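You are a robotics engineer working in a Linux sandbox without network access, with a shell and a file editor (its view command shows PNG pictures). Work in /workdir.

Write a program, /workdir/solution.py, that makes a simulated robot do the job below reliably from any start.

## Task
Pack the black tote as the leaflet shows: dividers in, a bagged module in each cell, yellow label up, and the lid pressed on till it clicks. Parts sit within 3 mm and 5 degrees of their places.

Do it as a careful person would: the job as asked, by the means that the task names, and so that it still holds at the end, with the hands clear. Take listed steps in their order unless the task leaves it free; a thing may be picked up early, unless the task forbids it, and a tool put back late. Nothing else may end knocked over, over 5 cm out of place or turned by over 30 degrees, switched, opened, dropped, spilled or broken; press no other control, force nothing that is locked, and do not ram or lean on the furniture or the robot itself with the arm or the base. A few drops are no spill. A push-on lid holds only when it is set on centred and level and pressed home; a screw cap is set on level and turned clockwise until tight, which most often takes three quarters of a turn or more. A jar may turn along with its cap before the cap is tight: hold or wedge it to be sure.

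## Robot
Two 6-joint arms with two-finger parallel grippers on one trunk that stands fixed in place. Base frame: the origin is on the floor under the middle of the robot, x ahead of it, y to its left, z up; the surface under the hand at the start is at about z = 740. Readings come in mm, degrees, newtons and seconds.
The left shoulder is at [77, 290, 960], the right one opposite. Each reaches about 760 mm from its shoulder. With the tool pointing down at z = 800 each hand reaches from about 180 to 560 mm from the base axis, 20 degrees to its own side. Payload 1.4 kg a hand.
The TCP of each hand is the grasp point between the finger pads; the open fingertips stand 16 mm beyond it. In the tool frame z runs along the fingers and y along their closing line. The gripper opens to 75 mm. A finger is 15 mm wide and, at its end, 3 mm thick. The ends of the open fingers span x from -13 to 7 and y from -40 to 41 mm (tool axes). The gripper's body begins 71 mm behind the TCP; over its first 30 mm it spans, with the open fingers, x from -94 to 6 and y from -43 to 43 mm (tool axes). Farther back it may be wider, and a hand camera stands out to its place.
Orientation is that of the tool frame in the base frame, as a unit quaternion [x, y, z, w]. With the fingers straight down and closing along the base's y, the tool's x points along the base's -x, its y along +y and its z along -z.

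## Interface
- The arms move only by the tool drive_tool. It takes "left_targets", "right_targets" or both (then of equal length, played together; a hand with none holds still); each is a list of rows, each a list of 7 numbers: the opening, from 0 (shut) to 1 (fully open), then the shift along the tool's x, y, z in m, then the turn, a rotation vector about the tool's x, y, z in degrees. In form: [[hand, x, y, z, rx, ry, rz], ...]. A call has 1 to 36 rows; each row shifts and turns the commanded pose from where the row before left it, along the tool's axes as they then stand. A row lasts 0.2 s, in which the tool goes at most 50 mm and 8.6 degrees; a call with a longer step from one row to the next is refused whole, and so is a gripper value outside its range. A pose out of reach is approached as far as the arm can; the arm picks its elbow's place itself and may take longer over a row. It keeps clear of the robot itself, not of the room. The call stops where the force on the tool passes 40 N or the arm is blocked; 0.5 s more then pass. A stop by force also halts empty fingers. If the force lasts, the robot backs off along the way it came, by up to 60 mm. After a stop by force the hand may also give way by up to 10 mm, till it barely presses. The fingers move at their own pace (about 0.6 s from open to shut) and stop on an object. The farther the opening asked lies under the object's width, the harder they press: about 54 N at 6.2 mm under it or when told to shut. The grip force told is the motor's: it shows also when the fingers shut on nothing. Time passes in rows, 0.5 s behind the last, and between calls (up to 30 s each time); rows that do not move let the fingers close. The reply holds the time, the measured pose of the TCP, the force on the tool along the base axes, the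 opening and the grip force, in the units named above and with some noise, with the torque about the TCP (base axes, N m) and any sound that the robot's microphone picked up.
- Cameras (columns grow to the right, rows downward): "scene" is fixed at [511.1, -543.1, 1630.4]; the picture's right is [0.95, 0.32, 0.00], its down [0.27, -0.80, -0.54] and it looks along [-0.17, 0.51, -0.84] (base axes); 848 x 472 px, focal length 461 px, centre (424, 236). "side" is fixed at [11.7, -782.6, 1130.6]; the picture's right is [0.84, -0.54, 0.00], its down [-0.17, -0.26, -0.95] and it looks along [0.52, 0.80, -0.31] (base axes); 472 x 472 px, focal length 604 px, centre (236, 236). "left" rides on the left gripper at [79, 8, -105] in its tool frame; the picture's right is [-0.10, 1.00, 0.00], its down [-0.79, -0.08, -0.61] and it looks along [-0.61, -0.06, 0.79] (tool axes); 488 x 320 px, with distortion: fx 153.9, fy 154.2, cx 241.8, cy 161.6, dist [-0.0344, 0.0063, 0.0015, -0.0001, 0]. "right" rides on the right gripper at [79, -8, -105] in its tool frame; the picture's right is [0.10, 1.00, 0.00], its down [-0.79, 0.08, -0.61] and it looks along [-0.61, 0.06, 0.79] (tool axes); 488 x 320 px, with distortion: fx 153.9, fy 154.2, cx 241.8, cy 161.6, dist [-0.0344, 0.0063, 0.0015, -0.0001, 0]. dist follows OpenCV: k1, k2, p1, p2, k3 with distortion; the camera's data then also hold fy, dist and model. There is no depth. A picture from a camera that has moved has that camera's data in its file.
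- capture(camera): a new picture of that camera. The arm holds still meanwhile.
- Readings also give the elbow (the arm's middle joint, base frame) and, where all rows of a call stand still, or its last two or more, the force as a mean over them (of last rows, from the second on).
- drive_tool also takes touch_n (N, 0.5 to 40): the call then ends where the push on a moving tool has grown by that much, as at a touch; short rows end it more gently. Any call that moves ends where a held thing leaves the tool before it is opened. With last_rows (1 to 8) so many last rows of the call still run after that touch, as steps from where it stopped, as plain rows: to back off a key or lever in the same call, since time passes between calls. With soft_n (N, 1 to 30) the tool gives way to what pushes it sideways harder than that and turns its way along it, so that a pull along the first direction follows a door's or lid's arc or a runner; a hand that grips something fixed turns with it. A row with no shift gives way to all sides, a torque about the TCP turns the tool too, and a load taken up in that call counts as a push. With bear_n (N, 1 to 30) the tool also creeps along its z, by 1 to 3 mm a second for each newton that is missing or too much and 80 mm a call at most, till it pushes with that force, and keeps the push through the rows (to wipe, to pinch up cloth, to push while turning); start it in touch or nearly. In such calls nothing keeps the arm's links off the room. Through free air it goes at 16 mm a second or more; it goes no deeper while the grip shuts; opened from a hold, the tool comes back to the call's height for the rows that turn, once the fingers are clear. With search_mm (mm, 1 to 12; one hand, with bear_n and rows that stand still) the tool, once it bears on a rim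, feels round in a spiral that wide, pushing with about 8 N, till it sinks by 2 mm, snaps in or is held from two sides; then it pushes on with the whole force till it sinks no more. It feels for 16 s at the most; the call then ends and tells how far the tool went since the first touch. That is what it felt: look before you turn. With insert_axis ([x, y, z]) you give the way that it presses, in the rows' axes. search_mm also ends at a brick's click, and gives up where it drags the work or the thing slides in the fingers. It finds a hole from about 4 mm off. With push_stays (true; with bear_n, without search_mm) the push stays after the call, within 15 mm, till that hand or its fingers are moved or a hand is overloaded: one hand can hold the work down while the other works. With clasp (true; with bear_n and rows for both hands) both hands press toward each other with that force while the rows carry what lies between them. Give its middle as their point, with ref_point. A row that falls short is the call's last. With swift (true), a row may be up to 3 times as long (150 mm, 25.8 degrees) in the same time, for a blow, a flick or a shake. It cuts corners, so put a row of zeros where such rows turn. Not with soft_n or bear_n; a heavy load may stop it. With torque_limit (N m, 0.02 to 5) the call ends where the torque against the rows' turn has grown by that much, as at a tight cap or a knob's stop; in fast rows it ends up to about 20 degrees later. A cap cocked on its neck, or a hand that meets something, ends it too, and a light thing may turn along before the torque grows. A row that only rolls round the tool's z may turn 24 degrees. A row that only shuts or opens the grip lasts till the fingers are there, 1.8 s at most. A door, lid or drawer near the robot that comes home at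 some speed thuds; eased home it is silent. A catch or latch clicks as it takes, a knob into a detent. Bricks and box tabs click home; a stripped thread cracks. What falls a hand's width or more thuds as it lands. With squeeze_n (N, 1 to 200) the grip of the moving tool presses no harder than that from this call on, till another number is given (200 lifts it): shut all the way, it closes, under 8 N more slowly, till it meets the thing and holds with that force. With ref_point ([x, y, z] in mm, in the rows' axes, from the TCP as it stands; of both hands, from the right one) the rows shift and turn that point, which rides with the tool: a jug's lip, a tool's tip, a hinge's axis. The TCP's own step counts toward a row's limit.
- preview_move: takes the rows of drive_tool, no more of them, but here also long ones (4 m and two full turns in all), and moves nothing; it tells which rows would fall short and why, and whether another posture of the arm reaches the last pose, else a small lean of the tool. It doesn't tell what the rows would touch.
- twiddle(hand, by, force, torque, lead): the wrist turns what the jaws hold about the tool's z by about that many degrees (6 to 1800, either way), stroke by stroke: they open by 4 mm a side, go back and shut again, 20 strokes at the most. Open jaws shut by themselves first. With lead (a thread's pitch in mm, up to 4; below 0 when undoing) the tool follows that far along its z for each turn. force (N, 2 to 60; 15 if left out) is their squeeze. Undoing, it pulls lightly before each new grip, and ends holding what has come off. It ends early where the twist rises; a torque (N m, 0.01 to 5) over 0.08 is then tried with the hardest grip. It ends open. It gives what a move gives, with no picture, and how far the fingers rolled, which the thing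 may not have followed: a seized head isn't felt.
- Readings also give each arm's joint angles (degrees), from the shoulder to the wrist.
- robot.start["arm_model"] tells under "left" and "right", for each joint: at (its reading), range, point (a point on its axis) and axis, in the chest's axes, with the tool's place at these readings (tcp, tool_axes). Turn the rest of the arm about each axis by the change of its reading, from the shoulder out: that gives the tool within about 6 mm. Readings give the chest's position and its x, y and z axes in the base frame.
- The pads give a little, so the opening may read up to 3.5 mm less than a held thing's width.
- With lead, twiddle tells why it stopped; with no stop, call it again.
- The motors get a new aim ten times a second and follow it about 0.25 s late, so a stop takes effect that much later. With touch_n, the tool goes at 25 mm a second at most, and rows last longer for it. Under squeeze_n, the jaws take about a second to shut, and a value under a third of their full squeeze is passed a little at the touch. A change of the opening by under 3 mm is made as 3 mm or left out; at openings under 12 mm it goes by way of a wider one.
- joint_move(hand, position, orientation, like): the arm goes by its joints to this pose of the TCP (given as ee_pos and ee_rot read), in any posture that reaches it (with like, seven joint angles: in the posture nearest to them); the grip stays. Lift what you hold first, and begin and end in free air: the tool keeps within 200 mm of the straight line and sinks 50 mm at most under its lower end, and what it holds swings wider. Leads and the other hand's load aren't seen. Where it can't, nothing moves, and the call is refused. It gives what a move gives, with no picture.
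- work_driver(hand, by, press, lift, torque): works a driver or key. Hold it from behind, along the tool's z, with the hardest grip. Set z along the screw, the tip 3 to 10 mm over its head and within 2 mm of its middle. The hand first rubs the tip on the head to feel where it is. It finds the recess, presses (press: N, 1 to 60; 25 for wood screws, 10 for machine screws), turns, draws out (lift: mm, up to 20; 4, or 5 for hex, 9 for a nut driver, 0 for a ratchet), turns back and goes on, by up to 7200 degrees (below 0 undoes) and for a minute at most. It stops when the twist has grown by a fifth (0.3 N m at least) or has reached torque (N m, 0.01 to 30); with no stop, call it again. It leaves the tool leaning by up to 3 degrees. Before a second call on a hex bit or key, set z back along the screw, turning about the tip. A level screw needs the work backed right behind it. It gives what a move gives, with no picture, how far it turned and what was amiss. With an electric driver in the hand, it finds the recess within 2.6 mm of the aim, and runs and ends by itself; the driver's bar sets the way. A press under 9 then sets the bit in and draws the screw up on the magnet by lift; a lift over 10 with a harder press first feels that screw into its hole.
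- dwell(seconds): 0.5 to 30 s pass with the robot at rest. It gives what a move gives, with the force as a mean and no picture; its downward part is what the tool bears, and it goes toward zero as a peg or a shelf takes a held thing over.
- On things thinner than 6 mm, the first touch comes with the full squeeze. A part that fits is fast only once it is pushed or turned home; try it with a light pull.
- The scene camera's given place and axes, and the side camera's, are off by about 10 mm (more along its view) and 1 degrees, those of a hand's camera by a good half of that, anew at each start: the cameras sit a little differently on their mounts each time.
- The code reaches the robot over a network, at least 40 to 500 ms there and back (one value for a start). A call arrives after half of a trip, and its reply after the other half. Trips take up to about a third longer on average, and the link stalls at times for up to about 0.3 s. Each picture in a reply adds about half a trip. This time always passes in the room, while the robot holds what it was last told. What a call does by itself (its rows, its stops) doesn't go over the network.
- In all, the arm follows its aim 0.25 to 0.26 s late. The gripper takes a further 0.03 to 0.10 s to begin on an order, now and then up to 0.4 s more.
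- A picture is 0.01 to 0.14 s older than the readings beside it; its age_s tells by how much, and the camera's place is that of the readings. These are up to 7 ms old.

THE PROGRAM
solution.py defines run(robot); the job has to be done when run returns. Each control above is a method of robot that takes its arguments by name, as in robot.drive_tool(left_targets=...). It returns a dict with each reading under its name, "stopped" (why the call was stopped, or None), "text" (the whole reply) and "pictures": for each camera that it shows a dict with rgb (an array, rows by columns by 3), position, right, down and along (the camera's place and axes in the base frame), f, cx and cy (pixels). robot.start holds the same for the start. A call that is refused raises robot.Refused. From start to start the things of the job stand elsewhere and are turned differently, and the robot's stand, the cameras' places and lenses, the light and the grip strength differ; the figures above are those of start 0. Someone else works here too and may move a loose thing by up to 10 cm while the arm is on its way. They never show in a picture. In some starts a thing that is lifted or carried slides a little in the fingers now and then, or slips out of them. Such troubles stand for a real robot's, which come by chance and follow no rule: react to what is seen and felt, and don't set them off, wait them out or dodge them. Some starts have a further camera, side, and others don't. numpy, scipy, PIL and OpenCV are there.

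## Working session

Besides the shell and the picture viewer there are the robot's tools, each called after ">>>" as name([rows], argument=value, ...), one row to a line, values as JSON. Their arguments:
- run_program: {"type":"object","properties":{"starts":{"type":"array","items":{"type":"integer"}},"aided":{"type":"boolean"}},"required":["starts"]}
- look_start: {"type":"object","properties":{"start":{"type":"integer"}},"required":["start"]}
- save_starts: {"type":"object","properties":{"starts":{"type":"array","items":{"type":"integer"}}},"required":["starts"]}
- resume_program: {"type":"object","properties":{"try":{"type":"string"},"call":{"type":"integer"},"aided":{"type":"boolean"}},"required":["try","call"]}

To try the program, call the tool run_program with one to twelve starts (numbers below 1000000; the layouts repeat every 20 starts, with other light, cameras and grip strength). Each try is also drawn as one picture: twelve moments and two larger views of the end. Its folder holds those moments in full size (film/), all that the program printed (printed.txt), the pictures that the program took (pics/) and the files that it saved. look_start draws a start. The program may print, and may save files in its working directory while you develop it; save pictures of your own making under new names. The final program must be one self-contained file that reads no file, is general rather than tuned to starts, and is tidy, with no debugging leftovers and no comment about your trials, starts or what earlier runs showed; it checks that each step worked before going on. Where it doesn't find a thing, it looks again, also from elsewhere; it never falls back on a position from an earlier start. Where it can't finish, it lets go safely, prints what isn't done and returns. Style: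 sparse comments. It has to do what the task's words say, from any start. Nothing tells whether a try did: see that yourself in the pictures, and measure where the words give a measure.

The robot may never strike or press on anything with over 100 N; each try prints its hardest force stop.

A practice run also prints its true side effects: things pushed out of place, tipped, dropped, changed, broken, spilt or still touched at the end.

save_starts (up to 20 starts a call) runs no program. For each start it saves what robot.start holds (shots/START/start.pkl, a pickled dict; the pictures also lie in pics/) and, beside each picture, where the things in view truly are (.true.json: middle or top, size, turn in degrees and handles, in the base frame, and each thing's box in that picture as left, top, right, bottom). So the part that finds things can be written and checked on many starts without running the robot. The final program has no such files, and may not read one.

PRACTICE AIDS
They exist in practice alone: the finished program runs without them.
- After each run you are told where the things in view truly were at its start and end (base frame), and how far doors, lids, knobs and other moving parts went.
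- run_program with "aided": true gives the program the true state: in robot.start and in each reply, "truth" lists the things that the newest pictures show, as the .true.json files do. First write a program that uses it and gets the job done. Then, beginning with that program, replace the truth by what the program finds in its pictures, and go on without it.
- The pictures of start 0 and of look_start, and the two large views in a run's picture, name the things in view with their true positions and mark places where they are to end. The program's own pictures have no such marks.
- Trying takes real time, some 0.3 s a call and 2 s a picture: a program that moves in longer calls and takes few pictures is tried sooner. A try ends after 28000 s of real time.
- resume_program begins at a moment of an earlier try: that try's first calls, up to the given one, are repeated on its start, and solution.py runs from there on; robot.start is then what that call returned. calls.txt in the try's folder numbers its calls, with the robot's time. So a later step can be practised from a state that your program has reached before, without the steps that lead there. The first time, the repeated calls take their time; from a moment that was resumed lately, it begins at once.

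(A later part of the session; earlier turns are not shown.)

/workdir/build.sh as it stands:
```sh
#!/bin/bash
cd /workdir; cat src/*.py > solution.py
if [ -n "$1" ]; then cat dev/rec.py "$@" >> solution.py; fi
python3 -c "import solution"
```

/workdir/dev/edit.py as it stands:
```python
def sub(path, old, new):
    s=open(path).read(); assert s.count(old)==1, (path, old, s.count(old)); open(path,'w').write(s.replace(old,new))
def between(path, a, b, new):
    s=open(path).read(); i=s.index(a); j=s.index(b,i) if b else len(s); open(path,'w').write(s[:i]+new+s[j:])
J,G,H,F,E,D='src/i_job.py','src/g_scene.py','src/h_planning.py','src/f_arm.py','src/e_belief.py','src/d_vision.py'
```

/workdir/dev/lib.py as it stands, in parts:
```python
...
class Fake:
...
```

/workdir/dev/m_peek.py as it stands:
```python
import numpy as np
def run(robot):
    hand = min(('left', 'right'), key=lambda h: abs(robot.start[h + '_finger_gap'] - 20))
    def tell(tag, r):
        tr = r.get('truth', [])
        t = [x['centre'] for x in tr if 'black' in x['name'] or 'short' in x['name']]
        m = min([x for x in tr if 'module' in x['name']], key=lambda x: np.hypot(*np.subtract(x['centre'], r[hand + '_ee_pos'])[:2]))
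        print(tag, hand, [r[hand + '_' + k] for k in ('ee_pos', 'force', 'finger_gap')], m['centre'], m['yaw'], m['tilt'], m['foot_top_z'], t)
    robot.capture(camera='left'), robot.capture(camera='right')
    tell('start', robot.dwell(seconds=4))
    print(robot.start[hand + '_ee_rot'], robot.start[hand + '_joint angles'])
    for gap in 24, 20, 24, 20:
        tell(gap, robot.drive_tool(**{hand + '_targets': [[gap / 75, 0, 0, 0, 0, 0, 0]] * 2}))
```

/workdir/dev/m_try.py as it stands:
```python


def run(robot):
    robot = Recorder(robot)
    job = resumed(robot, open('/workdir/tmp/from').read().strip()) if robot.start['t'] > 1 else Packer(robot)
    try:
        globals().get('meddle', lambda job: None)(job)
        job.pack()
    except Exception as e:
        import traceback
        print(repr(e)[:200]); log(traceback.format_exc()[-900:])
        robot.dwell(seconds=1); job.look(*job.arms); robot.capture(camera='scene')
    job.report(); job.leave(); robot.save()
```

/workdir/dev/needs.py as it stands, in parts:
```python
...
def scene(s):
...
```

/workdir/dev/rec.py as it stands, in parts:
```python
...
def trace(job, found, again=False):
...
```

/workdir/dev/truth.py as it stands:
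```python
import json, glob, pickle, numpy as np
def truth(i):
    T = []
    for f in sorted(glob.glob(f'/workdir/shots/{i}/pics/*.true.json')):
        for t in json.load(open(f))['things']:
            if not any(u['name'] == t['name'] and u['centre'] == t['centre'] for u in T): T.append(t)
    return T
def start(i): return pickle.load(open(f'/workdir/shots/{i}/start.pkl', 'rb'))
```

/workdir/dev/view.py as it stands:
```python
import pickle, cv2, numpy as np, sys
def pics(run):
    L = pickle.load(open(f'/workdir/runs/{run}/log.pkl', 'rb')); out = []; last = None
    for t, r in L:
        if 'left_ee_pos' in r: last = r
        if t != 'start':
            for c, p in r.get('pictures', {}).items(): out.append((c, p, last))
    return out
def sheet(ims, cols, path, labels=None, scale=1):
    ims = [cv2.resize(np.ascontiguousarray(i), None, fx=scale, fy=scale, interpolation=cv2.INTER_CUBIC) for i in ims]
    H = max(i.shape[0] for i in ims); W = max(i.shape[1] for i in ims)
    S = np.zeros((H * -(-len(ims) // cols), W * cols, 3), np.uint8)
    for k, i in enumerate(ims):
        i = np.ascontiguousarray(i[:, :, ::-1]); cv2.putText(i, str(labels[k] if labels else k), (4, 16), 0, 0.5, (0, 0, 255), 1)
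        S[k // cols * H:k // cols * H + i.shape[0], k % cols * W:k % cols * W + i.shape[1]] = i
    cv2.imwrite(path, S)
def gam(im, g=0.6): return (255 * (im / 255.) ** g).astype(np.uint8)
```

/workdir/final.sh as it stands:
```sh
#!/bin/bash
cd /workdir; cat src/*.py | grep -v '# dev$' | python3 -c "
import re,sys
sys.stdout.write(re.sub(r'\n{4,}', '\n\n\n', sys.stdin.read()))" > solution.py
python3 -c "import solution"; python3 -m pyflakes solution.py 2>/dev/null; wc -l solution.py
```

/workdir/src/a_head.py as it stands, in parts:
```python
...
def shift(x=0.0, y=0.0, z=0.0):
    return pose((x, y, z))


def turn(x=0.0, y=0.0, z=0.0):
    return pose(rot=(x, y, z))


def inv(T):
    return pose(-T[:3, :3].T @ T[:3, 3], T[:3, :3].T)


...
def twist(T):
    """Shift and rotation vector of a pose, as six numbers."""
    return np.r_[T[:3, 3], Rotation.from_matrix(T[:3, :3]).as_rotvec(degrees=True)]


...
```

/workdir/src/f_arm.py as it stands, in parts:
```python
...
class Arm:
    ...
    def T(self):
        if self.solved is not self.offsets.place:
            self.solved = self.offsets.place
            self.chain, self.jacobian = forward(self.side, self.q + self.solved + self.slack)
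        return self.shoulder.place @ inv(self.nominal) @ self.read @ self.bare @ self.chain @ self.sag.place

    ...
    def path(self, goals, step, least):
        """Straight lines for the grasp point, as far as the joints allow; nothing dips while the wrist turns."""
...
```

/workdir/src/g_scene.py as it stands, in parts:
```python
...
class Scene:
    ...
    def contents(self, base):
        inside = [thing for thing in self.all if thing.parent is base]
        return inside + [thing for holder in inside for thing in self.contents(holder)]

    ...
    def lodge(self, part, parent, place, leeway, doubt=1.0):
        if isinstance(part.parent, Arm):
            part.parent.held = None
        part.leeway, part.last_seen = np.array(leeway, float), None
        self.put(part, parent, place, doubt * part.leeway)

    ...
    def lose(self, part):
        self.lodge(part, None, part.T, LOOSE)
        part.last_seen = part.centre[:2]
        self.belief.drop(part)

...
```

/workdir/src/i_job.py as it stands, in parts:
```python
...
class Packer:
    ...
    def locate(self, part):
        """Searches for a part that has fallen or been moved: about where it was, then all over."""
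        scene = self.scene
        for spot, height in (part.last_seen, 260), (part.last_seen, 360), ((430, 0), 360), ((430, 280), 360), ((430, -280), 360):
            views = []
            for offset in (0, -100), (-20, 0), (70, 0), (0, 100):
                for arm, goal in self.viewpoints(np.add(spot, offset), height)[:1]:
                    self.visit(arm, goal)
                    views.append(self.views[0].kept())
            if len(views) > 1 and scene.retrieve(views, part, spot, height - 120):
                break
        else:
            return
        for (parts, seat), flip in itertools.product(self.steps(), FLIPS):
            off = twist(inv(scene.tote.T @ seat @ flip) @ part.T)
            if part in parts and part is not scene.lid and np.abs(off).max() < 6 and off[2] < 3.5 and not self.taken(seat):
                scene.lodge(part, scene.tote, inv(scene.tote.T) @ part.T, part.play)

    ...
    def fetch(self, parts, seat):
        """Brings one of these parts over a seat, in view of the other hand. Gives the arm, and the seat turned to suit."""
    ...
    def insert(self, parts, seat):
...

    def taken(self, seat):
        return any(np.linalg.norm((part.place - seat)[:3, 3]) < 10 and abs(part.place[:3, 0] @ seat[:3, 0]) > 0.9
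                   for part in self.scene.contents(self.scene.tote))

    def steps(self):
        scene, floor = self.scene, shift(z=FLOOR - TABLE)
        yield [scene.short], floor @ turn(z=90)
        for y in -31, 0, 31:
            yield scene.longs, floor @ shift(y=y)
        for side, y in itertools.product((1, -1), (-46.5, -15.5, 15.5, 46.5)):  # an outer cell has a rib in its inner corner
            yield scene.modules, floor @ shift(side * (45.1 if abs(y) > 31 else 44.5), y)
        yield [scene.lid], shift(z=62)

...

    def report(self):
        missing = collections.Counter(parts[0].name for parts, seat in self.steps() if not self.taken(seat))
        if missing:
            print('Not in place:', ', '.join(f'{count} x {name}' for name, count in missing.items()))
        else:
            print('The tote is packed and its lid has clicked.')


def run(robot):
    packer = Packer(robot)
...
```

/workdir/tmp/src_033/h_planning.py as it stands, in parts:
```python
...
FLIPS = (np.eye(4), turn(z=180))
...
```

```bash
cd /workdir && grep -h ' release ' runs/03[2-6]_*/log.txt | python3 -c "
import sys,re,numpy as np
R=[]
for l in sys.stdin:
    v=[float(x) for x in re.findall(r'-?\d+\.\d+',l)]
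    R.append([v[0]-747,v[3],v[3]-(v[0]-747),v[-1]])
R=np.array(R); np.set_printoptions(precision=1,suppress=True,linewidth=200)
for nm,m in (('cards',R[:,0]<8),('inner',(R[:,0]>=8)&(R[:,0]<19)),('outer',R[:,0]>=19)):
    print(nm,m.sum()); print(np.percentile(R[m],[0,5,25,50,75,95,100],axis=0).T)
"; cat runs/038_start401/printed.txt runs/039_start404/printed.txt; grep -h -B3 'stopped on its way' runs/03[2-6]_*/log.txt | cut -c1-330 | head -30
```

```text
cards 57
[[ 1.   1.   1.   1.   1.   1.2  4. ]
 [-1.7 -0.4  0.3  1.   1.6  2.2  3.2]
 [-4.7 -1.4 -0.7  0.   0.5  1.1  1.4]
 [ 0.   2.6  5.7  8.8 15.6 23.5 27.2]]
inner 58
[[ 8.  12.3 13.5 14.5 15.5 17.5 18.5]
 [ 8.2 11.2 12.8 13.6 15.2 16.7 18.3]
 [-1.9 -1.6 -1.2 -0.8 -0.   0.8  1.7]
 [ 3.   4.4  5.2  5.8  6.3  7.2  8.1]]
outer 28
[[21.5 23.5 24.5 25.5 26.8 28.5 29.5]
 [19.5 22.1 23.9 25.5 27.2 29.4 30.4]
 [-3.  -2.  -0.9 -0.4  0.9  2.1  2.1]
 [ 1.8  2.9  4.8  5.8  6.9  8.5 13.8]]
the module does not go in; trying again
the left arm was stopped on its way; trying again
The tote is packed and its lid has clicked.
the left arm was stopped on its way; trying again
The tote is packed and its lid has clicked.
p51 plan long divider 16.90 (left,[55.6 1.4 26.0],[-88.8 17.1 -17.1]) (right,[-28.0 0.0 51.3],[0.0 -20.0 0.0])
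p51    TEXT 264 left hand out of reach, approached as far as the arm can: row 2 (row 2: joint 4 at its end (1 is at the shoulder); short by 28.0 mm and 0.0 degrees)
p51    TEXT 265 left hand out of reach, approached as far as the arm can: row 2 (row 2: joint 4 at its end (1 is at the shoulder); short by 21.0 mm and 0.0 degrees)
p51 SETBACK the left arm was stopped on its way
--
p102   low [0.0 -0.4 13.8 -0.1 -0.0 -0.1] [-2.5 -2.4 -1.3] -1.78
p102    TEXT 460 left hand out of reach, approached as far as the arm can: row 3 (row 3: the arm would meet the other arm; short by 22.0 mm and 7.0 degrees)
p102    TEXT 461 left hand out of reach, approached as far as the arm can: row 2 (row 2: the arm would meet the other arm; short by 20.0 mm and 6.0 degrees)
p102 SETBACK the left arm was stopped on its way
--
p3   low [-2.0 -0.4 12.7 0.1 0.1 0.1] [0.4 -0.4 -0.4] -0.14
p3    TEXT 20 left hand out of reach, approached as far as the arm can: row 3 (row 3: the arm would meet the other arm; short by 22.0 mm and 7.0 degrees)
p3    TEXT 21 left hand out of reach, approached as far as the arm can: row 2 (row 2: the arm would meet the other arm; short by 20.0 mm and 6.0 degrees)
p3 SETBACK the left arm was stopped on its way
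```

```bash
cd /workdir && cat > dev/finaldev.py <<'E'
"""Largest estimated deviations of the parts in the tote, before the lid is taken and at the end."""
import sys; sys.path.insert(0,'/workdir/dev')
from lib import *
floor=shift(z=7)
seats={4:[floor@turn(z=90)],2:[shift(z=62)]}
for k in (5,6,7): seats[k]=[floor@shift(y=y) for y in (-31,0,31)]
for k in range(9,17): seats[k]=[floor@shift(s*44.5,y) for s in (1,-1) for y in (-46.5,-15.5,15.5,46.5)]
H={2:18.5,4:26,5:26,6:26,7:26}
def devs(t):
    tote=[x for x in t['things'] if x[0]==1][0][1]; out={}
    for k,T,*_ in t['things']:
        if k in seats:
            m=shift(z=H.get(k,29)); o=min([twist(inv(s@f@m)@inv(tote)@T@m) for s in seats[k] for f in FLIPS],key=lambda o:np.linalg.norm(o))
            if np.linalg.norm(o)<25: out.setdefault('lid' if k==2 else 'card' if k<8 else 'mod',[]).append((np.linalg.norm(o[:3]),np.linalg.norm(o[3:])))
    return '  '.join(f'{n}({len(v)}) {np.max(v,0).round(1)}' for n,v in sorted(out.items()))
for key in sys.argv[1:]:
    TR=pickle.load(open(key+'/trace.pkl','rb'))
    lid=[i for i,t in enumerate(TR) if any(x[0]==2 and x[2] for x in t['things'])]
    if lid: print(key[5:],'| before:',devs(TR[lid[0]-1]),'| end:',devs(TR[-1]))
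E
python3 dev/finaldev.py $(ls -d runs/03[2-6]_* | while read d; do [ -f $d/trace.pkl ] && echo $d; done)
```

```text
032_start66 | before: card(4) [1.  0.3]  mod(8) [1.7 0.5] | end: card(4) [1.  0.3]  lid(1) [1.  0.1]  mod(8) [1.6 0.5]
032_start69 | before: card(4) [1.3 0.3]  mod(8) [1.7 1.3] | end: card(4) [1.3 0.3]  lid(1) [0.8 0.1]  mod(8) [1.7 1.3]
032_start74 | before: card(4) [1.6 0.2]  mod(8) [1.8 0.4] | end: card(4) [1.6 0.2]  lid(1) [0.2 0.2]  mod(8) [1.8 0.4]
032_start77 | before: card(4) [1.  0.5]  mod(8) [1.7 1.8] | end: card(4) [1.  0.5]  lid(1) [0.3 0. ]  mod(8) [1.7 1.8]
032_start88 | before: card(4) [1.1 0.2]  mod(8) [1.4 0.7] | end: card(4) [1.1 0.2]  lid(1) [0.9 0.2]  mod(8) [1.4 0.7]
032_start97 | before: card(4) [1.5 0.5]  mod(8) [2. 1.] | end: card(4) [1.5 0.5]  lid(1) [0.2 0.3]  mod(8) [2. 1.]
033_start43 | before: card(3) [1.3 0.5]  mod(3) [0.7 0.2] | end: card(3) [1.3 0.5]  lid(1) [0.5 0.2]  mod(3) [0.7 0.2]
033_start44 | before: card(3) [2.  0.4]  mod(3) [1.4 0.5] | end: card(3) [2.  0.4]  lid(1) [0.8 0.3]  mod(3) [1.4 0.5]
033_start50 | before: card(3) [1.6 0.3]  mod(3) [0.8 0.7] | end: card(3) [1.6 0.3]  lid(1) [1.1 0.3]  mod(3) [0.8 0.7]
033_start52 | before: card(3) [0.7 0.2]  mod(3) [1.  0.5] | end: card(3) [0.7 0.2]  lid(1) [0.5 0.3]  mod(3) [1.1 0.5]
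034_start53 | before: card(2) [1.1 1.5]  mod(3) [0.6 0.4] | end: card(2) [1.1 1.5]  lid(1) [1.  0.4]  mod(3) [0.6 0.5]
034_start55 | before: card(3) [1.5 0.2]  mod(3) [1.3 0.3] | end: card(3) [1.5 0.2]  lid(1) [0.3 0.1]  mod(3) [1.3 0.4]
034_start58 | before: card(3) [1.6 0.5]  mod(3) [1.2 0.2] | end: card(3) [1.6 0.5]  lid(1) [0.6 0.3]  mod(3) [1.2 0.2]
034_start61 | before: card(3) [1.4 0.6]  mod(3) [1.6 1. ] | end: card(3) [1.4 0.6]  lid(1) [0.9 0.1]  mod(3) [1.6 1. ]
035_start61 | before: card(3) [1.4 0.6]  mod(3) [1.6 1. ] | end: card(3) [1.4 0.6]  lid(1) [0.5 0.2]  mod(3) [1.6 1. ]
036_start53 | before: card(3) [1.  0.3]  mod(3) [0.6 0.5] | end: card(3) [1.  0.3]  lid(1) [0.9 0.1]  mod(3) [0.6 0.5]
036_start56 | before: card(3) [1.4 0.4]  mod(3) [1.1 0.2] | end: card(3) [1.4 0.4]  lid(1) [0.6 0.2]  mod(3) [1.1 0.2]
036_start61 | before: card(3) [3.3 1. ]  mod(3) [1.3 0.3] | end: card(3) [3.3 1. ]  lid(1) [0.7 0.2]  mod(3) [1.3 0.3]
036_start63 | before: card(3) [1.5 0.4]  mod(3) [1.  0.6] | end: card(3) [1.5 0.4]  lid(1) [0.5 0.1]  mod(3) [1.  0.6]
```

```bash
cd /workdir && grep -E 'PLACED|SETBACK|LID' runs/036_start61/log.txt | cut -c1-200; python3 - <<'E'
import sys; sys.path.insert(0,'/workdir/dev')
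from lib import *
run='036_start61'; F=Fake(run); TR=pickle.load(open(f'/workdir/runs/{run}/trace.pkl','rb'))
for i,t in enumerate(TR):
    tote=[x for x in t['things'] if x[0]==1]
    if not tote: continue
    c=[(x[0],twist(inv(tote[0][1])@x[1])[:3].round(1).tolist(),tuple(x[3])) for x in t['things'] if x[0] in (4,5,6,7) and not x[2] and np.abs(twist(inv(tote[0][1])@x[1])[:2]).max()<40]
    if i%6==0 and c: print(i,c)
for n in range(len(F.L)-1,0,-1):
    q=[(x['name'],x['centre']) for x in F.L[n][1].get('truth',[]) if 'divider' in x['name'] and 'holder' not in x['name'] or 'black tote' in x['name']]
    if len(q)>3: print(n,q); break
E
```

```text
p4 SETBACK the divider holder has been moved
p15 PLACED short divider (147,153) [0.2 0.0 0.3 -0.2 0.1 0.0]
p15 SETBACK the divider holder has been moved
p28 PLACED long divider (93,170) [0.0 0.1 7.0 -0.1 0.0 0.0]
p28 SETBACK the long divider is not seen in its seat
p32 SETBACK the divider holder has been moved
p43 PLACED long divider (110,120) [0.0 -0.1 2.2 0.2 0.3 0.1]
p43 SETBACK the bag holder has been moved
p56 PLACED module (103,107) [-0.8 0.4 0.1 -0.1 -0.0 -0.1]
p56 SETBACK the bag holder has been moved
p71 PLACED module (94,96) [0.6 -0.3 0.1 -0.1 0.0 -0.9]
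p71 SETBACK the bag holder has been moved
p84 PLACED module (89,89) [-1.2 -0.6 0.1 -0.1 -0.0 -0.3]
p84 SETBACK the lid has been moved
p99 LID True (239,252) [-0.5 0.2 -0.4 -0.1 0.1 0.2]
18 [(4, [-0.0, 0.2, 7.3], (0, 0))]
24 [(4, [0.1, 0.3, 7.4], (94, 112))]
30 [(4, [0.2, 0.4, 7.5], (86, 97))]
36 [(4, [0.1, 0.5, 7.6], (86, 108)), (7, [-2.1, 0.2, 9.9], (163, 191))]
42 [(4, [0.1, 0.5, 7.7], (73, 104)), (6, [-0.0, -30.9, 9.2], (110, 120)), (7, [-2.0, 0.1, 9.7], (83, 112))]
48 [(4, [0.1, 0.6, 7.7], (105, 121)), (6, [-0.1, -31.0, 9.1], (209, 219)), (7, [-2.0, 0.3, 9.7], (109, 118))]
54 [(4, [0.0, 0.5, 7.7], (115, 145)), (6, [-0.0, -30.8, 9.1], (231, 239)), (7, [-2.0, 0.3, 9.6], (115, 120))]
60 [(4, [0.0, 0.5, 7.6], (49, 67)), (6, [-0.0, -30.7, 8.9], (70, 75)), (7, [-2.0, 0.3, 9.6], (29, 38))]
66 [(4, [0.0, 0.5, 7.6], (55, 83)), (6, [-0.0, -30.7, 8.8], (28, 29)), (7, [-2.0, 0.4, 9.5], (45, 59))]
72 [(4, [0.0, 0.5, 7.7], (39, 50)), (6, [-0.1, -30.7, 8.7], (57, 63)), (7, [-1.9, 0.3, 9.4], (48, 76))]
78 [(4, [-0.0, 0.5, 7.7], (116, 132)), (6, [-0.1, -30.7, 8.7], (85, 150)), (7, [-1.9, 0.3, 9.4], (142, 155))]
84 [(4, [-0.1, 0.4, 7.7], (135, 150)), (6, [-0.1, -30.6, 8.7], (130, 236)), (7, [-1.9, 0.2, 9.4], (190, 235))]
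90 [(4, [-0.1, 0.4, 7.6], (0, 0)), (6, [-0.1, -30.6, 8.6], (0, 4)), (7, [-1.9, 0.3, 9.3], (0, 5))]
96 [(4, [-0.1, 0.4, 7.6], (0, 0)), (6, [-0.1, -30.6, 8.6], (0, 0)), (7, [-1.9, 0.3, 9.3], (0, 0))]
497 [('short divider', [431.0, -121.0, 773.0]), ('long divider', [360.0, 184.0, 772.0]), ('long divider', [462.0, -121.0, 773.0]), ('long divider', [431.0, -121.0, 773.0])]
```

```bash
cd /workdir && cp -r src tmp/src_037 && PYTHONPATH=dev python3 - <<'E'
from edit import *
sub(J, """        scene = self.scene
        arm, seat = self.fetch(parts, seat)
        part = arm.held
        gap, spare = (24, 5.5) if part in scene.modules else (11, 3)
""", """        scene = self.scene
        if abs(seat[1, 3]) > 40:  # an outer cell has a rib in its inner corner
            seat = shift(x=0.6 * np.sign(seat[0, 3])) @ seat
        arm, seat = self.fetch(parts, seat)
        part = arm.held
        gap, spare = (24, 7.5) if part in scene.modules else (11, 3)
""")
between(J, "    def taken(self, seat):", "    def steps(self):", """    def taken(self, seat, mm=10, degrees=25):
        offs = [twist(inv(seat @ flip @ part.middle) @ part.place @ part.middle) for part in self.scene.contents(self.scene.tote) for flip in FLIPS]
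        return any(np.linalg.norm(off[:3]) <= mm and np.linalg.norm(off[3:]) <= degrees for off in offs)

""")
sub(J, """(-46.5, -15.5, 15.5, 46.5)):  # an outer cell has a rib in its inner corner
            yield scene.modules, floor @ shift(side * (45.1 if abs(y) > 31 else 44.5), y)
""", """(-46.5, -15.5, 15.5, 46.5)):
            yield scene.modules, floor @ shift(side * 44.5, y)
""")
between(J, "    def report(self):", "\n\ndef run(robot):", """    def report(self):
        missing = collections.Counter(parts[0].name for parts, seat in self.steps() if not self.taken(seat))
        astray = collections.Counter(parts[0].name for parts, seat in self.steps() if not self.taken(seat, 3, 5)) - missing
        for fault, names in ('Not in place', missing), ('Packed, but measured to be over 3 mm or 5 degrees off', astray):
            if names:
                print(f'{fault}:', ', '.join(f'{count} x {name}' for name, count in names.items()))
        if not missing and not astray:
            print('The tote is packed and its lid has clicked.')
""")
E
diff -r tmp/src_037 src; head -12 runs/039_start404/calls.txt; ls runs/039_start404 | head; grep -v -E 'capture|dwell|drive_tool$' runs/039_start404/calls.txt | head
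```

```text
diff -r tmp/src_037/i_job.py src/i_job.py
330a331,332
>         if abs(seat[1, 3]) > 40:  # an outer cell has a rib in its inner corner
>             seat = shift(x=0.6 * np.sign(seat[0, 3])) @ seat
333c335
<         gap, spare = (24, 5.5) if part in scene.modules else (11, 3)
---
>         gap, spare = (24, 7.5) if part in scene.modules else (11, 3)
402,404c404,406
<     def taken(self, seat):
<         return any(np.linalg.norm((part.place - seat)[:3, 3]) < 10 and abs(part.place[:3, 0] @ seat[:3, 0]) > 0.9
<                    for part in self.scene.contents(self.scene.tote))
---
>     def taken(self, seat, mm=10, degrees=25):
>         offs = [twist(inv(seat @ flip @ part.middle) @ part.place @ part.middle) for part in self.scene.contents(self.scene.tote) for flip in FLIPS]
>         return any(np.linalg.norm(off[:3]) <= mm and np.linalg.norm(off[3:]) <= degrees for off in offs)
411,412c413,414
<         for side, y in itertools.product((1, -1), (-46.5, -15.5, 15.5, 46.5)):  # an outer cell has a rib in its inner corner
<             yield scene.modules, floor @ shift(side * (45.1 if abs(y) > 31 else 44.5), y)
---
>         for side, y in itertools.product((1, -1), (-46.5, -15.5, 15.5, 46.5)):
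>             yield scene.modules, floor @ shift(side * 44.5, y)
461,463c463,467
<         if missing:
<             print('Not in place:', ', '.join(f'{count} x {name}' for name, count in missing.items()))
<         else:
---
>         astray = collections.Counter(parts[0].name for parts, seat in self.steps() if not self.taken(seat, 3, 5)) - missing
>         for fault, names in ('Not in place', missing), ('Packed, but measured to be over 3 mm or 5 degrees off', astray):
>             if names:
>                 print(f'{fault}:', ', '.join(f'{count} x {name}' for name, count in names.items()))
>         if not missing and not astray:
1 1.5 s drive_tool
2 2.6 s dwell
3 2.8 s capture
4 4.8 s drive_tool
5 6.0 s dwell
6 6.2 s capture
7 9.4 s drive_tool
8 10.6 s dwell
9 10.7 s capture
10 12.7 s drive_tool
11 13.9 s dwell
12 14.1 s capture
calls.txt
film
film.png
pics
printed.txt
solution.py
```

```bash
cd /workdir && ./build.sh dev/m_try.py && python3 - <<'E'
import sys; sys.path.insert(0,'/workdir/dev')
from lib import *
log=lambda *a: None
F=Fake('032_start66'); job=Packer(F); sc=job.scene
job.report()
free={}
for parts,seat in job.steps():
    p=[p for p in parts if p.parent is not sc.tote][0]; sc.lodge(p,sc.tote,seat@FLIPS[len(free)%2],p.play); free[p]=seat
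job.report()
m=sc.modules[3]; m.place=free[m]@shift(y=3.4); job.report()
m.place=free[m]@turn(z=6); sc.lose(sc.lid); job.report()
E
```

```text
Not in place: 1 x short divider, 3 x long divider, 8 x module, 1 x lid
The tote is packed and its lid has clicked.
Packed, but measured to be over 3 mm or 5 degrees off: 1 x module
Not in place: 1 x lid
Packed, but measured to be over 3 mm or 5 degrees off: 1 x module
```

>>> run_program(starts=[403,401,404], aided=true)

```text
start 403: the program ran to its end; ended at 1038 s after 656 calls; force stops 0; side effects: none; picture: runs/051_start403/film.png
truly, at the start (base frame, mm): short divider middle [346.0, 248.0, 772.0], turned -88.0 degrees; long divider middle [385.0, 250.0, 772.0], turned -88.0 degrees; long divider middle [421.0, 251.0, 772.0], turned -88.0 degrees; long divider middle [457.0, 253.0, 772.0], turned -88.0 degrees; bagged module middle [258.0, -309.0, 774.0], turned -82.0 degrees; bagged module middle [311.0, -301.0, 774.0], turned -82.0 degrees; bagged module middle [365.0, -294.0, 774.0], turned -82.0 degrees; bagged module middle [418.0, -286.0, 774.0], turned -82.0 degrees; bagged module middle [273.0, -412.0, 774.0], turned -82.0 degrees; bagged module middle [326.0, -404.0, 774.0], turned -82.0 degrees; bagged module middle [380.0, -397.0, 774.0], turned -82.0 degrees; bagged module middle [433.0, -389.0, 774.0], turned -82.0 degrees; blue lid middle [247.0, -106.0, 758.0], turned -97.0 degrees; divider holder middle [402.0, 251.0, 751.0], turned -88.0 degrees; black tote middle [430.0, -70.0, 777.0], turned -90.0 degrees; bag holder middle [346.0, -349.0, 747.0], turned -82.0 degrees
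truly, at the end (base frame, mm): short divider middle [430.0, -71.0, 773.0], turned 0.0 degrees; long divider middle [399.0, -71.0, 773.0], turned -90.0 degrees; long divider middle [429.0, -70.0, 773.0], turned -90.0 degrees; long divider middle [460.0, -71.0, 773.0], turned -90.0 degrees; bagged module middle [385.0, -26.0, 776.0], turned -92.0 degrees; bagged module middle [414.0, -27.0, 776.0], turned -90.0 degrees; bagged module middle [446.0, -27.0, 776.0], turned -91.0 degrees; bagged module middle [476.0, -25.0, 776.0], turned -90.0 degrees; bagged module middle [384.0, -116.0, 776.0], turned -91.0 degrees; bagged module middle [414.0, -115.0, 776.0], turned -90.0 degrees; bagged module middle [445.0, -115.0, 776.0], turned -90.0 degrees; bagged module middle [476.0, -116.0, 776.0], turned -91.0 degrees; blue lid middle [430.0, -71.0, 821.0], turned -90.0 degrees; bag holder middle [345.0, -349.0, 747.0], turned -82.0 degrees; divider holder middle [402.0, 251.0, 751.0], turned -88.0 degrees; scrap tray middle [345.0, 600.0, 754.0], turned -93.0 degrees
The tote is packed and its lid has clicked.

start 401: the program ran to its end; ended at 1184 s after 746 calls; force stops 0; side effects: none; picture: runs/051_start401/film.png
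truly, at the start (base frame, mm): short divider middle [321.0, 191.0, 772.0], turned -100.0 degrees; long divider middle [360.0, 184.0, 772.0], turned -100.0 degrees; long divider middle [395.0, 178.0, 772.0], turned -100.0 degrees; long divider middle [431.0, 172.0, 772.0], turned -100.0 degrees; bagged module middle [262.0, -396.0, 774.0], turned -74.0 degrees; bagged module middle [314.0, -381.0, 774.0], turned -74.0 degrees; bagged module middle [366.0, -366.0, 774.0], turned -74.0 degrees; bagged module middle [418.0, -350.0, 774.0], turned -74.0 degrees; bagged module middle [292.0, -496.0, 774.0], turned -74.0 degrees; bagged module middle [344.0, -481.0, 774.0], turned -74.0 degrees; bagged module middle [395.0, -465.0, 774.0], turned -74.0 degrees; bagged module middle [447.0, -450.0, 774.0], turned -74.0 degrees; blue lid middle [243.0, -150.0, 758.0], turned -90.0 degrees; black tote middle [430.0, -120.0, 777.0], turned -90.0 degrees; bag holder middle [355.0, -423.0, 747.0], turned -74.0 degrees; divider holder middle [376.0, 182.0, 751.0], turned -100.0 degrees
truly, at the end (base frame, mm): short divider middle [429.0, -120.0, 773.0], turned -180.0 degrees; long divider middle [460.0, -120.0, 773.0], turned -90.0 degrees; long divider middle [399.0, -121.0, 773.0], turned -90.0 degrees; long divider middle [429.0, -120.0, 773.0], turned -90.0 degrees; bagged module middle [383.0, -76.0, 776.0], turned -90.0 degrees; bagged module middle [414.0, -75.0, 776.0], turned -90.0 degrees; bagged module middle [444.0, -75.0, 776.0], turned -90.0 degrees; bagged module middle [476.0, -75.0, 776.0], turned -90.0 degrees; bagged module middle [383.0, -166.0, 776.0], turned -90.0 degrees; bagged module middle [414.0, -165.0, 776.0], turned -90.0 degrees; bagged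 module middle [444.0, -165.0, 776.0], turned -90.0 degrees; bagged module middle [475.0, -165.0, 776.0], turned -90.0 degrees; blue lid middle [429.0, -120.0, 821.0], turned -90.0 degrees; bag holder middle [355.0, -423.0, 747.0], turned -74.0 degrees; scrap tray middle [345.0, 550.0, 754.0], turned -93.0 degrees; divider holder middle [376.0, 182.0, 751.0], turned -100.0 degrees
the module slipped out; trying again
the left arm was stopped on its way; trying again
The tote is packed and its lid has clicked.

start 404: the program ran to its end; ended at 1185 s after 767 calls; force stops 0; side effects: none; picture: runs/051_start404/film.png
truly, at the start (base frame, mm): short divider middle [243.0, 187.0, 772.0], turned -82.0 degrees; long divider middle [282.0, 192.0, 772.0], turned -82.0 degrees; long divider middle [318.0, 197.0, 772.0], turned -82.0 degrees; long divider middle [353.0, 202.0, 772.0], turned -82.0 degrees; bagged module middle [337.0, -261.0, 774.0], turned -85.0 degrees; bagged module middle [391.0, -257.0, 774.0], turned -85.0 degrees; bagged module middle [445.0, -252.0, 774.0], turned -85.0 degrees; bagged module middle [499.0, -248.0, 774.0], turned -85.0 degrees; bagged module middle [345.0, -365.0, 774.0], turned -85.0 degrees; bagged module middle [399.0, -360.0, 774.0], turned -85.0 degrees; bagged module middle [453.0, -356.0, 774.0], turned -85.0 degrees; bagged module middle [507.0, -352.0, 774.0], turned -85.0 degrees; blue lid middle [306.0, -68.0, 758.0], turned -91.0 degrees; divider holder middle [299.0, 195.0, 751.0], turned -82.0 degrees; black tote middle [480.0, -20.0, 777.0], turned -90.0 degrees; bag holder middle [422.0, -306.0, 747.0], turned -85.0 degrees
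truly, at the end (base frame, mm): short divider middle [480.0, -19.0, 773.0], turned 0.0 degrees; long divider middle [449.0, -19.0, 773.0], turned -90.0 degrees; long divider middle [480.0, -20.0, 773.0], turned -90.0 degrees; long divider middle [511.0, -18.0, 773.0], turned -90.0 degrees; bagged module middle [526.0, 25.0, 776.0], turned -90.0 degrees; bagged module middle [433.0, 25.0, 776.0], turned -90.0 degrees; bagged module middle [464.0, 26.0, 776.0], turned -90.0 degrees; bagged module middle [496.0, 26.0, 776.0], turned -90.0 degrees; bagged module middle [434.0, -64.0, 776.0], turned -90.0 degrees; bagged module middle [463.0, -63.0, 776.0], turned -90.0 degrees; bagged module middle [495.0, -63.0, 776.0], turned -90.0 degrees; bagged module middle [526.0, -64.0, 776.0], turned -90.0 degrees; blue lid middle [480.0, -19.0, 821.0], turned -90.0 degrees; divider holder middle [299.0, 195.0, 751.0], turned -82.0 degrees; bag holder middle [422.0, -306.0, 747.0], turned -86.0 degrees; scrap tray middle [395.0, 650.0, 754.0], turned -93.0 degrees
the left arm was stopped on its way; trying again
The tote is packed and its lid has clicked.
```

```bash
cd /workdir; for r in 401 404 403; do echo == $r; grep -B6 -A3 -E 'SETBACK' runs/051_start$r/log.txt | cut -c1-300; done; echo; grep -h ' release ' runs/051_*/log.txt | cut -c1-120; python3 dev/drops.py -v runs/051_start40[134]
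```

```text
== 401
p96 SNAP 426 675.00
p96 plan module 0.49 (right,[0.0 0.0 62.9],[15.7 -0.0 179.3])
p97 at part (68,68) [444.7 -449.4 745.1]
p98 at part (81,82) [444.6 -449.3 745.0]
p98 gripped 20.10 31.90 [-0.8 1.0 -0.8] [0.5 0.5 -0.1 -0.1 -0.0 -0.0]
p98    TEXT 439 stopped in row 8 (right hand): the held thing left the tool; the commanded pose is now the measured one
p98 SETBACK the module slipped out
p102 lying module 331 331 0.00 [457.6 -314.8 769.2] [-0.0 0.0 1.0]
p102 lying module 190 190 0.00 [457.3 -314.7 770.0] [-0.0 -0.0 -1.0]
p102 lying module 330 330 0.00 [457.9 -315.0 768.9] [-0.0 -0.0 1.0]
--
p162 held (287,298) (59,60) in tote [0.3 0.1 88.9 -0.0 -0.2 -0.1]
p162   low [0.5 -1.0 22.7 0.2 -0.2 -0.0] [1.9 2.6 -0.5] 1.99
p162   low [0.2 -1.0 16.6 0.1 -0.1 -0.1] [0.6 0.5 0.9] 1.81
p162   low [-0.3 0.6 13.4 0.2 -0.1 -0.0] [0.6 0.0 -0.7] 1.60
p162    TEXT 687 left hand out of reach, approached as far as the arm can: row 3 (row 3: the arm would meet the other arm; short by 9.0 mm and 3.0 degrees)
p162    TEXT 688 left hand out of reach, approached as far as the arm can: row 2 (row 2: the arm would meet the other arm; short by 24.0 mm and 7.0 degrees)
p162 SETBACK the left arm was stopped on its way
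p162 plan lid 0.00 (right,[0.0 0.0 33.2],[-0.0 -10.0 0.1])
p164 held (291,298) (56,63) in tote [-1.1 2.4 84.9 0.8 0.3 0.1]
p164   low [0.4 -1.4 20.1 -0.2 -0.2 -0.2] [0.8 0.1 -0.8] -0.37
== 404
p154 align [3.7 2.4 1.3] [0.0 0.0 0.0] 0.10 122
p156 held (249,266) (56,57) in tote [0.7 0.6 89.4 -0.0 0.4 180.0]
p156   low [-0.1 0.1 20.8 -0.1 -0.1 0.0] [-0.1 0.3 -1.1] 1.03
p156   low [-0.4 -0.5 12.3 -0.2 -0.2 -0.1] [7.1 4.5 0.1] -1.90
p156    TEXT 653 left hand out of reach, approached as far as the arm can: row 6 (row 6: the arm would meet the other arm; short by 14.0 mm and 5.0 degrees)
p156    TEXT 654 left hand out of reach, approached as far as the arm can: row 2 (row 2: the arm would meet the other arm; short by 20.0 mm and 6.0 degrees)
p156 SETBACK the left arm was stopped on its way
p156 plan lid 0.28 (right,[-0.3 -0.0 35.0],[-15.5 0.1 -179.3])
p158 held (241,260) (53,56) in tote [-0.2 -1.1 88.7 -0.1 0.1 180.0]
p158   low [1.8 -0.2 15.6 -0.4 -0.3 -0.1] [2.1 2.2 -0.1] -4.31
== 403

p12 release 748.00 [0.2 -0.3 1.6 0.1 -0.1 0.0] [0.8 0.1 -0.1] 22.59
p22 release 748.00 [0.9 -0.8 0.4 0.0 -0.1 0.1] [0.1 0.2 -0.9] 7.05
p32 release 748.00 [2.3 0.6 2.3 0.4 -0.5 -0.1] [-2.2 2.5 2.2] 12.46
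p44 release 748.00 [0.3 0.3 2.2 -0.1 -0.1 0.1] [-3.4 3.0 -0.6] 4.87
p56 release 768.50 [-0.1 -0.4 21.7 -0.2 0.2 0.0] [-1.3 -0.7 0.3] 8.54
p68 release 762.50 [0.7 0.4 16.3 0.0 -0.1 0.1] [-1.4 -0.2 0.4] 9.02
p80 release 762.50 [0.2 -0.3 14.4 -0.0 -0.1 0.0] [-0.8 -0.4 1.0] 7.83
p94 release 773.50 [-0.3 -0.3 25.3 0.0 0.0 -0.1] [0.3 -0.7 0.5] 7.31
p116 release 772.50 [0.2 -0.6 23.9 -0.1 0.1 0.1] [1.3 0.8 -0.6] 6.90
p128 release 761.50 [0.0 0.6 15.7 0.1 0.1 -0.1] [-0.1 -0.5 0.5] 8.13
p144 release 763.50 [-0.1 0.1 17.8 -0.1 -0.2 0.1] [0.4 0.1 -0.4] 8.96
p156 release 774.50 [0.0 -0.2 27.2 -0.1 -0.1 -0.1] [1.2 -0.2 0.2] 8.31
p11 release 748.00 [0.5 -0.4 0.6 -0.1 -0.0 0.2] [0.3 -0.4 0.0] 21.51
p21 release 748.00 [0.3 0.5 0.7 0.3 -0.1 -0.0] [-2.0 1.5 -1.0] 5.63
p31 release 748.00 [-0.7 -0.9 0.0 -0.3 -0.1 0.0] [-1.0 0.4 0.9] 4.55
p41 release 748.00 [-0.2 -0.1 -0.1 -0.1 0.2 -0.0] [-0.1 -0.8 0.6] 2.35
p53 release 772.50 [-0.3 0.3 24.1 -0.0 0.0 0.0] [-0.6 -1.5 -0.4] 7.08
p67 release 763.50 [-0.2 0.2 15.4 -0.0 -0.1 0.0] [0.4 0.3 0.6] 7.48
p81 release 761.50 [-0.8 -0.0 13.3 0.0 0.1 -0.1] [0.9 0.4 -0.3] 6.91
p93 release 773.50 [-0.2 -0.1 28.2 -0.0 0.1 -0.1] [-0.4 0.3 -0.3] 10.26
p109 release 773.50 [-0.2 -0.2 25.8 -0.1 0.3 -0.0] [1.1 -0.2 -0.1] 7.99
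p121 release 761.50 [0.5 0.4 13.8 0.1 -0.0 0.2] [-1.4 0.4 0.1] 7.37
p133 release 762.50 [0.3 0.4 16.2 0.0 0.2 0.2] [-0.3 -0.2 0.1] 9.37
p145 release 772.50 [0.2 -0.6 25.5 -0.0 -0.1 0.1] [0.3 -0.4 -0.4] 8.03
p12 release 748.00 [0.3 0.4 0.8 0.0 0.0 -0.0] [1.7 -0.6 2.4] 21.87
p24 release 748.00 [-1.1 0.7 1.0 0.2 0.2 0.3] [0.0 -0.6 0.0] 8.42
p34 release 748.00 [-0.1 0.3 0.6 -0.1 0.2 0.1] [1.0 0.5 0.3] 4.71
p44 release 748.00 [0.2 0.5 1.8 0.0 0.0 -0.1] [2.1 -1.2 0.7] 3.59
p56 release 770.50 [-0.0 0.5 23.6 0.2 0.1 -0.0] [-0.3 0.3 0.1] 9.16
p68 release 763.50 [-0.3 0.3 15.0 -0.1 0.1 -0.1] [0.5 0.7 -0.5] 6.49
p82 release 762.50 [-0.3 -0.1 14.1 0.1 0.1 -0.0] [-0.2 -0.6 1.3] 6.86
p96 release 773.50 [0.6 -0.1 25.5 -0.1 -0.1 0.0] [1.1 0.2 -0.7] 7.64
p114 release 772.50 [-0.4 -0.2 25.7 -0.1 0.0 0.1] [-2.2 -0.3 -0.8] 8.55
p126 release 764.50 [-0.6 -0.3 16.3 0.3 -0.0 0.1] [0.7 -0.1 0.0] 7.21
p138 release 762.50 [-0.2 0.0 14.8 -0.1 -0.3 -0.0] [0.6 0.6 -0.8] 7.49
p150 release 775.50 [-0.4 0.4 28.2 0.0 -0.2 -0.2] [0.2 0.2 0.1] 8.65
start401 56 r [46.5 44.5] esterr [-0.2 -0.9] at release [0.5 1.5] h 21.0 tilt 0.0 drop [0. 0.] end [0.5 1.5] end esterr [ 0.4 -0.6] (99, 113)
start401 68 r [15.5 44.5] esterr [0.1 0.1] at release [-0.5  0.5] h 16.0 tilt 0.0 drop [0. 1.] end [-0.5  1.5] end esterr [ 0.9 -0.5] (67, 100)
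start401 80 r [-15.5  44.5] esterr [-0.2 -0.4] at release [0.5 0.5] h 14.0 tilt 1.0 drop [0. 0.] end [0.5 0.5] end esterr [0.7 0.2] (75, 102)
start401 94 r [-46.5  44.5] esterr [-0.2 -0.2] at release [0.5 0.5] h 25.0 tilt 0.0 drop [0. 0.] end [0.5 0.5] end esterr [0.5 0.3] (78, 81)
start401 116 r [ 46.5 -44.5] esterr [-0.1 -0.3] at release [-0.5 -0.5] h 23.0 tilt 1.0 drop [0. 0.] end [-0.5 -0.5] end esterr [-0.   0.3] (97, 105)
start401 128 r [ 15.5 -44.5] esterr [-0.1 -0.4] at release [-0.5  0.5] h 16.0 tilt 1.0 drop [ 0. -1.] end [-0.5 -0.5] end esterr [0.4 0.2] (81, 104)
start401 144 r [-15.5 -44.5] esterr [-0.6  0.3] at release [ 0.5 -0.5] h 18.0 tilt 0.0 drop [0. 0.] end [ 0.5 -0.5] end esterr [0.3 0.2] (80, 102)
start401 156 r [-46.5 -44.5] esterr [-0.3 -0.1] at release [ 0.5 -0.5] h 27.0 tilt 0.0 drop [-1. -1.] end [-0.5 -1.5] end esterr [0.8 0. ] (71, 81)
start403 53 r [46.5 44.5] esterr [ 0.2 -0.2] at release [-0.5  0.5] h 23.0 tilt 0.0 drop [0. 0.] end [-0.5  0.5] end esterr [0.  0.9] (98, 112)
start403 67 r [15.5 44.5] esterr [0.3 0.3] at release [-0.5 -0.5] h 15.0 tilt 1.0 drop [1. 0.] end [ 0.5 -0.5] end esterr [0.2 0.5] (81, 102)
start403 81 r [-15.5  44.5] esterr [ 0.5 -0.3] at release [-0.5 -0.5] h 13.0 tilt 0.0 drop [0. 0.] end [-0.5 -0.5] end esterr [ 0.8 -0. ] (67, 97)
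start403 93 r [-46.5  44.5] esterr [-0.4 -0. ] at release [0.5 0.5] h 28.0 tilt 1.0 drop [1. 0.] end [1.5 0.5] end esterr [0.2 0.6] (71, 81)
start403 109 r [ 46.5 -44.5] esterr [ 0.7 -0.2] at release [-0.5 -0.5] h 25.0 tilt 0.0 drop [0. 0.] end [-0.5 -0.5] end esterr [1.  0.2] (100, 113)
start403 121 r [ 15.5 -44.5] esterr [0.2 0. ] at release [-0.5  0.5] h 14.0 tilt 1.0 drop [0. 0.] end [-0.5  0.5] end esterr [1.2 0.1] (72, 98)
start403 133 r [-15.5 -44.5] esterr [ 0.1 -0.1] at release [-0.5  0.5] h 16.0 tilt 0.0 drop [0. 0.] end [-0.5  0.5] end esterr [-0.5 -0.3] (66, 90)
start403 145 r [-46.5 -44.5] esterr [0.1 0. ] at release [ 0.5 -0.5] h 26.0 tilt 1.0 drop [0. 0.] end [ 0.5 -0.5] end esterr [ 0.4 -0.2] (79, 79)
start404 56 l [46.5 44.5] esterr [-0.1  1.1] at release [ 0.5 -0.5] h 24.0 tilt 1.0 drop [-1.  0.] end [-0.5 -0.5] end esterr [0.6 0.4] (96, 98)
start404 68 r [15.5 44.5] esterr [-0.1 -0.2] at release [0.5 0.5] h 15.0 tilt 1.0 drop [0. 0.] end [0.5 0.5] end esterr [-0.2  0.5] (74, 88)
start404 82 r [-15.5  44.5] esterr [-0.6 -0.2] at release [0.5 0.5] h 14.0 tilt 1.0 drop [0. 1.] end [0.5 1.5] end esterr [-1.2 -0.5] (73, 83)
start404 96 r [-46.5  44.5] esterr [-0.6 -0.5] at release [0.5 0.5] h 26.0 tilt 1.0 drop [-1.  0.] end [-0.5  0.5] end esterr [-0.3 -0.2] (65, 69)
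start404 114 r [ 46.5 -44.5] esterr [ 0.3 -0.7] at release [-0.5  0.5] h 25.0 tilt 0.0 drop [0. 0.] end [-0.5  0.5] end esterr [-0.1 -0.4] (83, 97)
start404 126 r [ 15.5 -44.5] esterr [ 0.  -0.9] at release [-0.5  1.5] h 16.0 tilt 1.0 drop [0. 0.] end [-0.5  1.5] end esterr [-0.1 -0.6] (67, 86)
start404 138 r [-15.5 -44.5] esterr [ 0.6 -0.2] at release [-0.5  0.5] h 15.0 tilt 1.0 drop [-1.  0.] end [-1.5  0.5] end esterr [0.1 0. ] (77, 87)
start404 150 r [-46.5 -44.5] esterr [-0.1 -0.6] at release [0.5 0.5] h 28.0 tilt 0.0 drop [0. 0.] end [0.5 0.5] end esterr [ 0.  -0.8] (54, 67)
inner 12 (outward +) esterr, at release, drop, end, end esterr
 mean [ 0.05  0.05 -0.17 -0.17  0.17  0.25  0.    0.08  0.19  0.05 15.17] 
 std  [0.37 0.35 0.47 0.62 0.37 0.43 0.65 0.86 0.64 0.37 1.28]
outer 12 (outward +) esterr, at release, drop, end, end esterr
 mean [ 0.21  0.1  -0.33  0.33  0.    0.08 -0.33  0.42  0.03  0.19 25.08] 
 std  [0.26 0.52 0.37 0.55 0.58 0.28 0.55 0.64 0.46 0.45 2.02]
```

View /workdir/runs/051_start403/film.png

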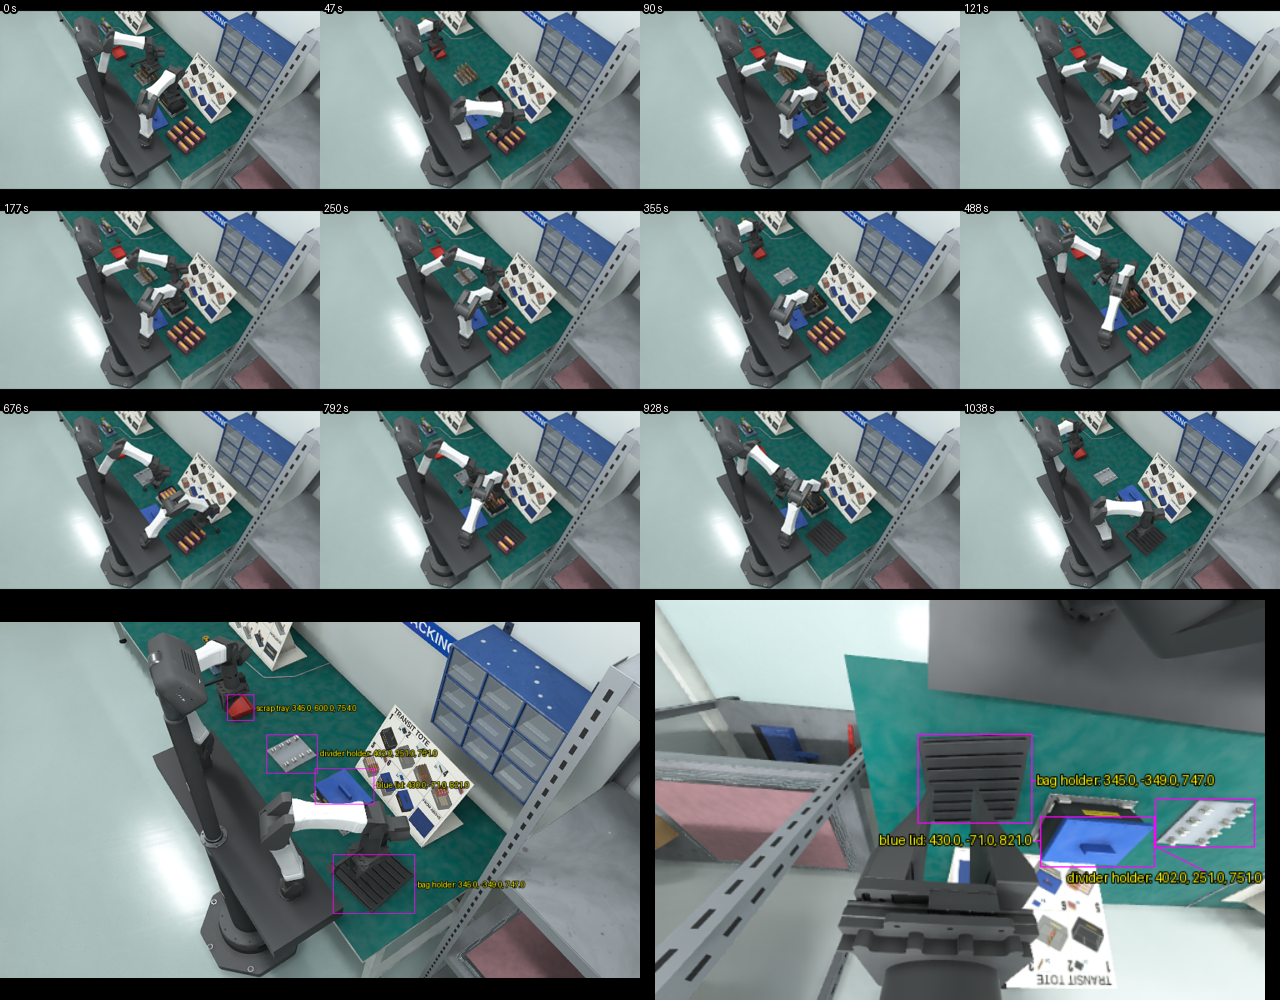

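```bash
cd /workdir && ./final.sh && cp solution.py tmp/solution_052.py && md5sum solution.py && diff tmp/solution_037.py solution.py | grep -c '^[<>]'; grep -n -E 'log\(|trace|snapshot|truth|pickle|open\(' solution.py
```

```text
1748 solution.py
9ab37e5126f0c847cf7c071ed8851ffa  solution.py
22
271:    red, blue = np.log(r / g), np.log(b / g)
286:        'card top': card * (1 - by_label) * ramp(np.log(light), -0.9, 0.5),
```

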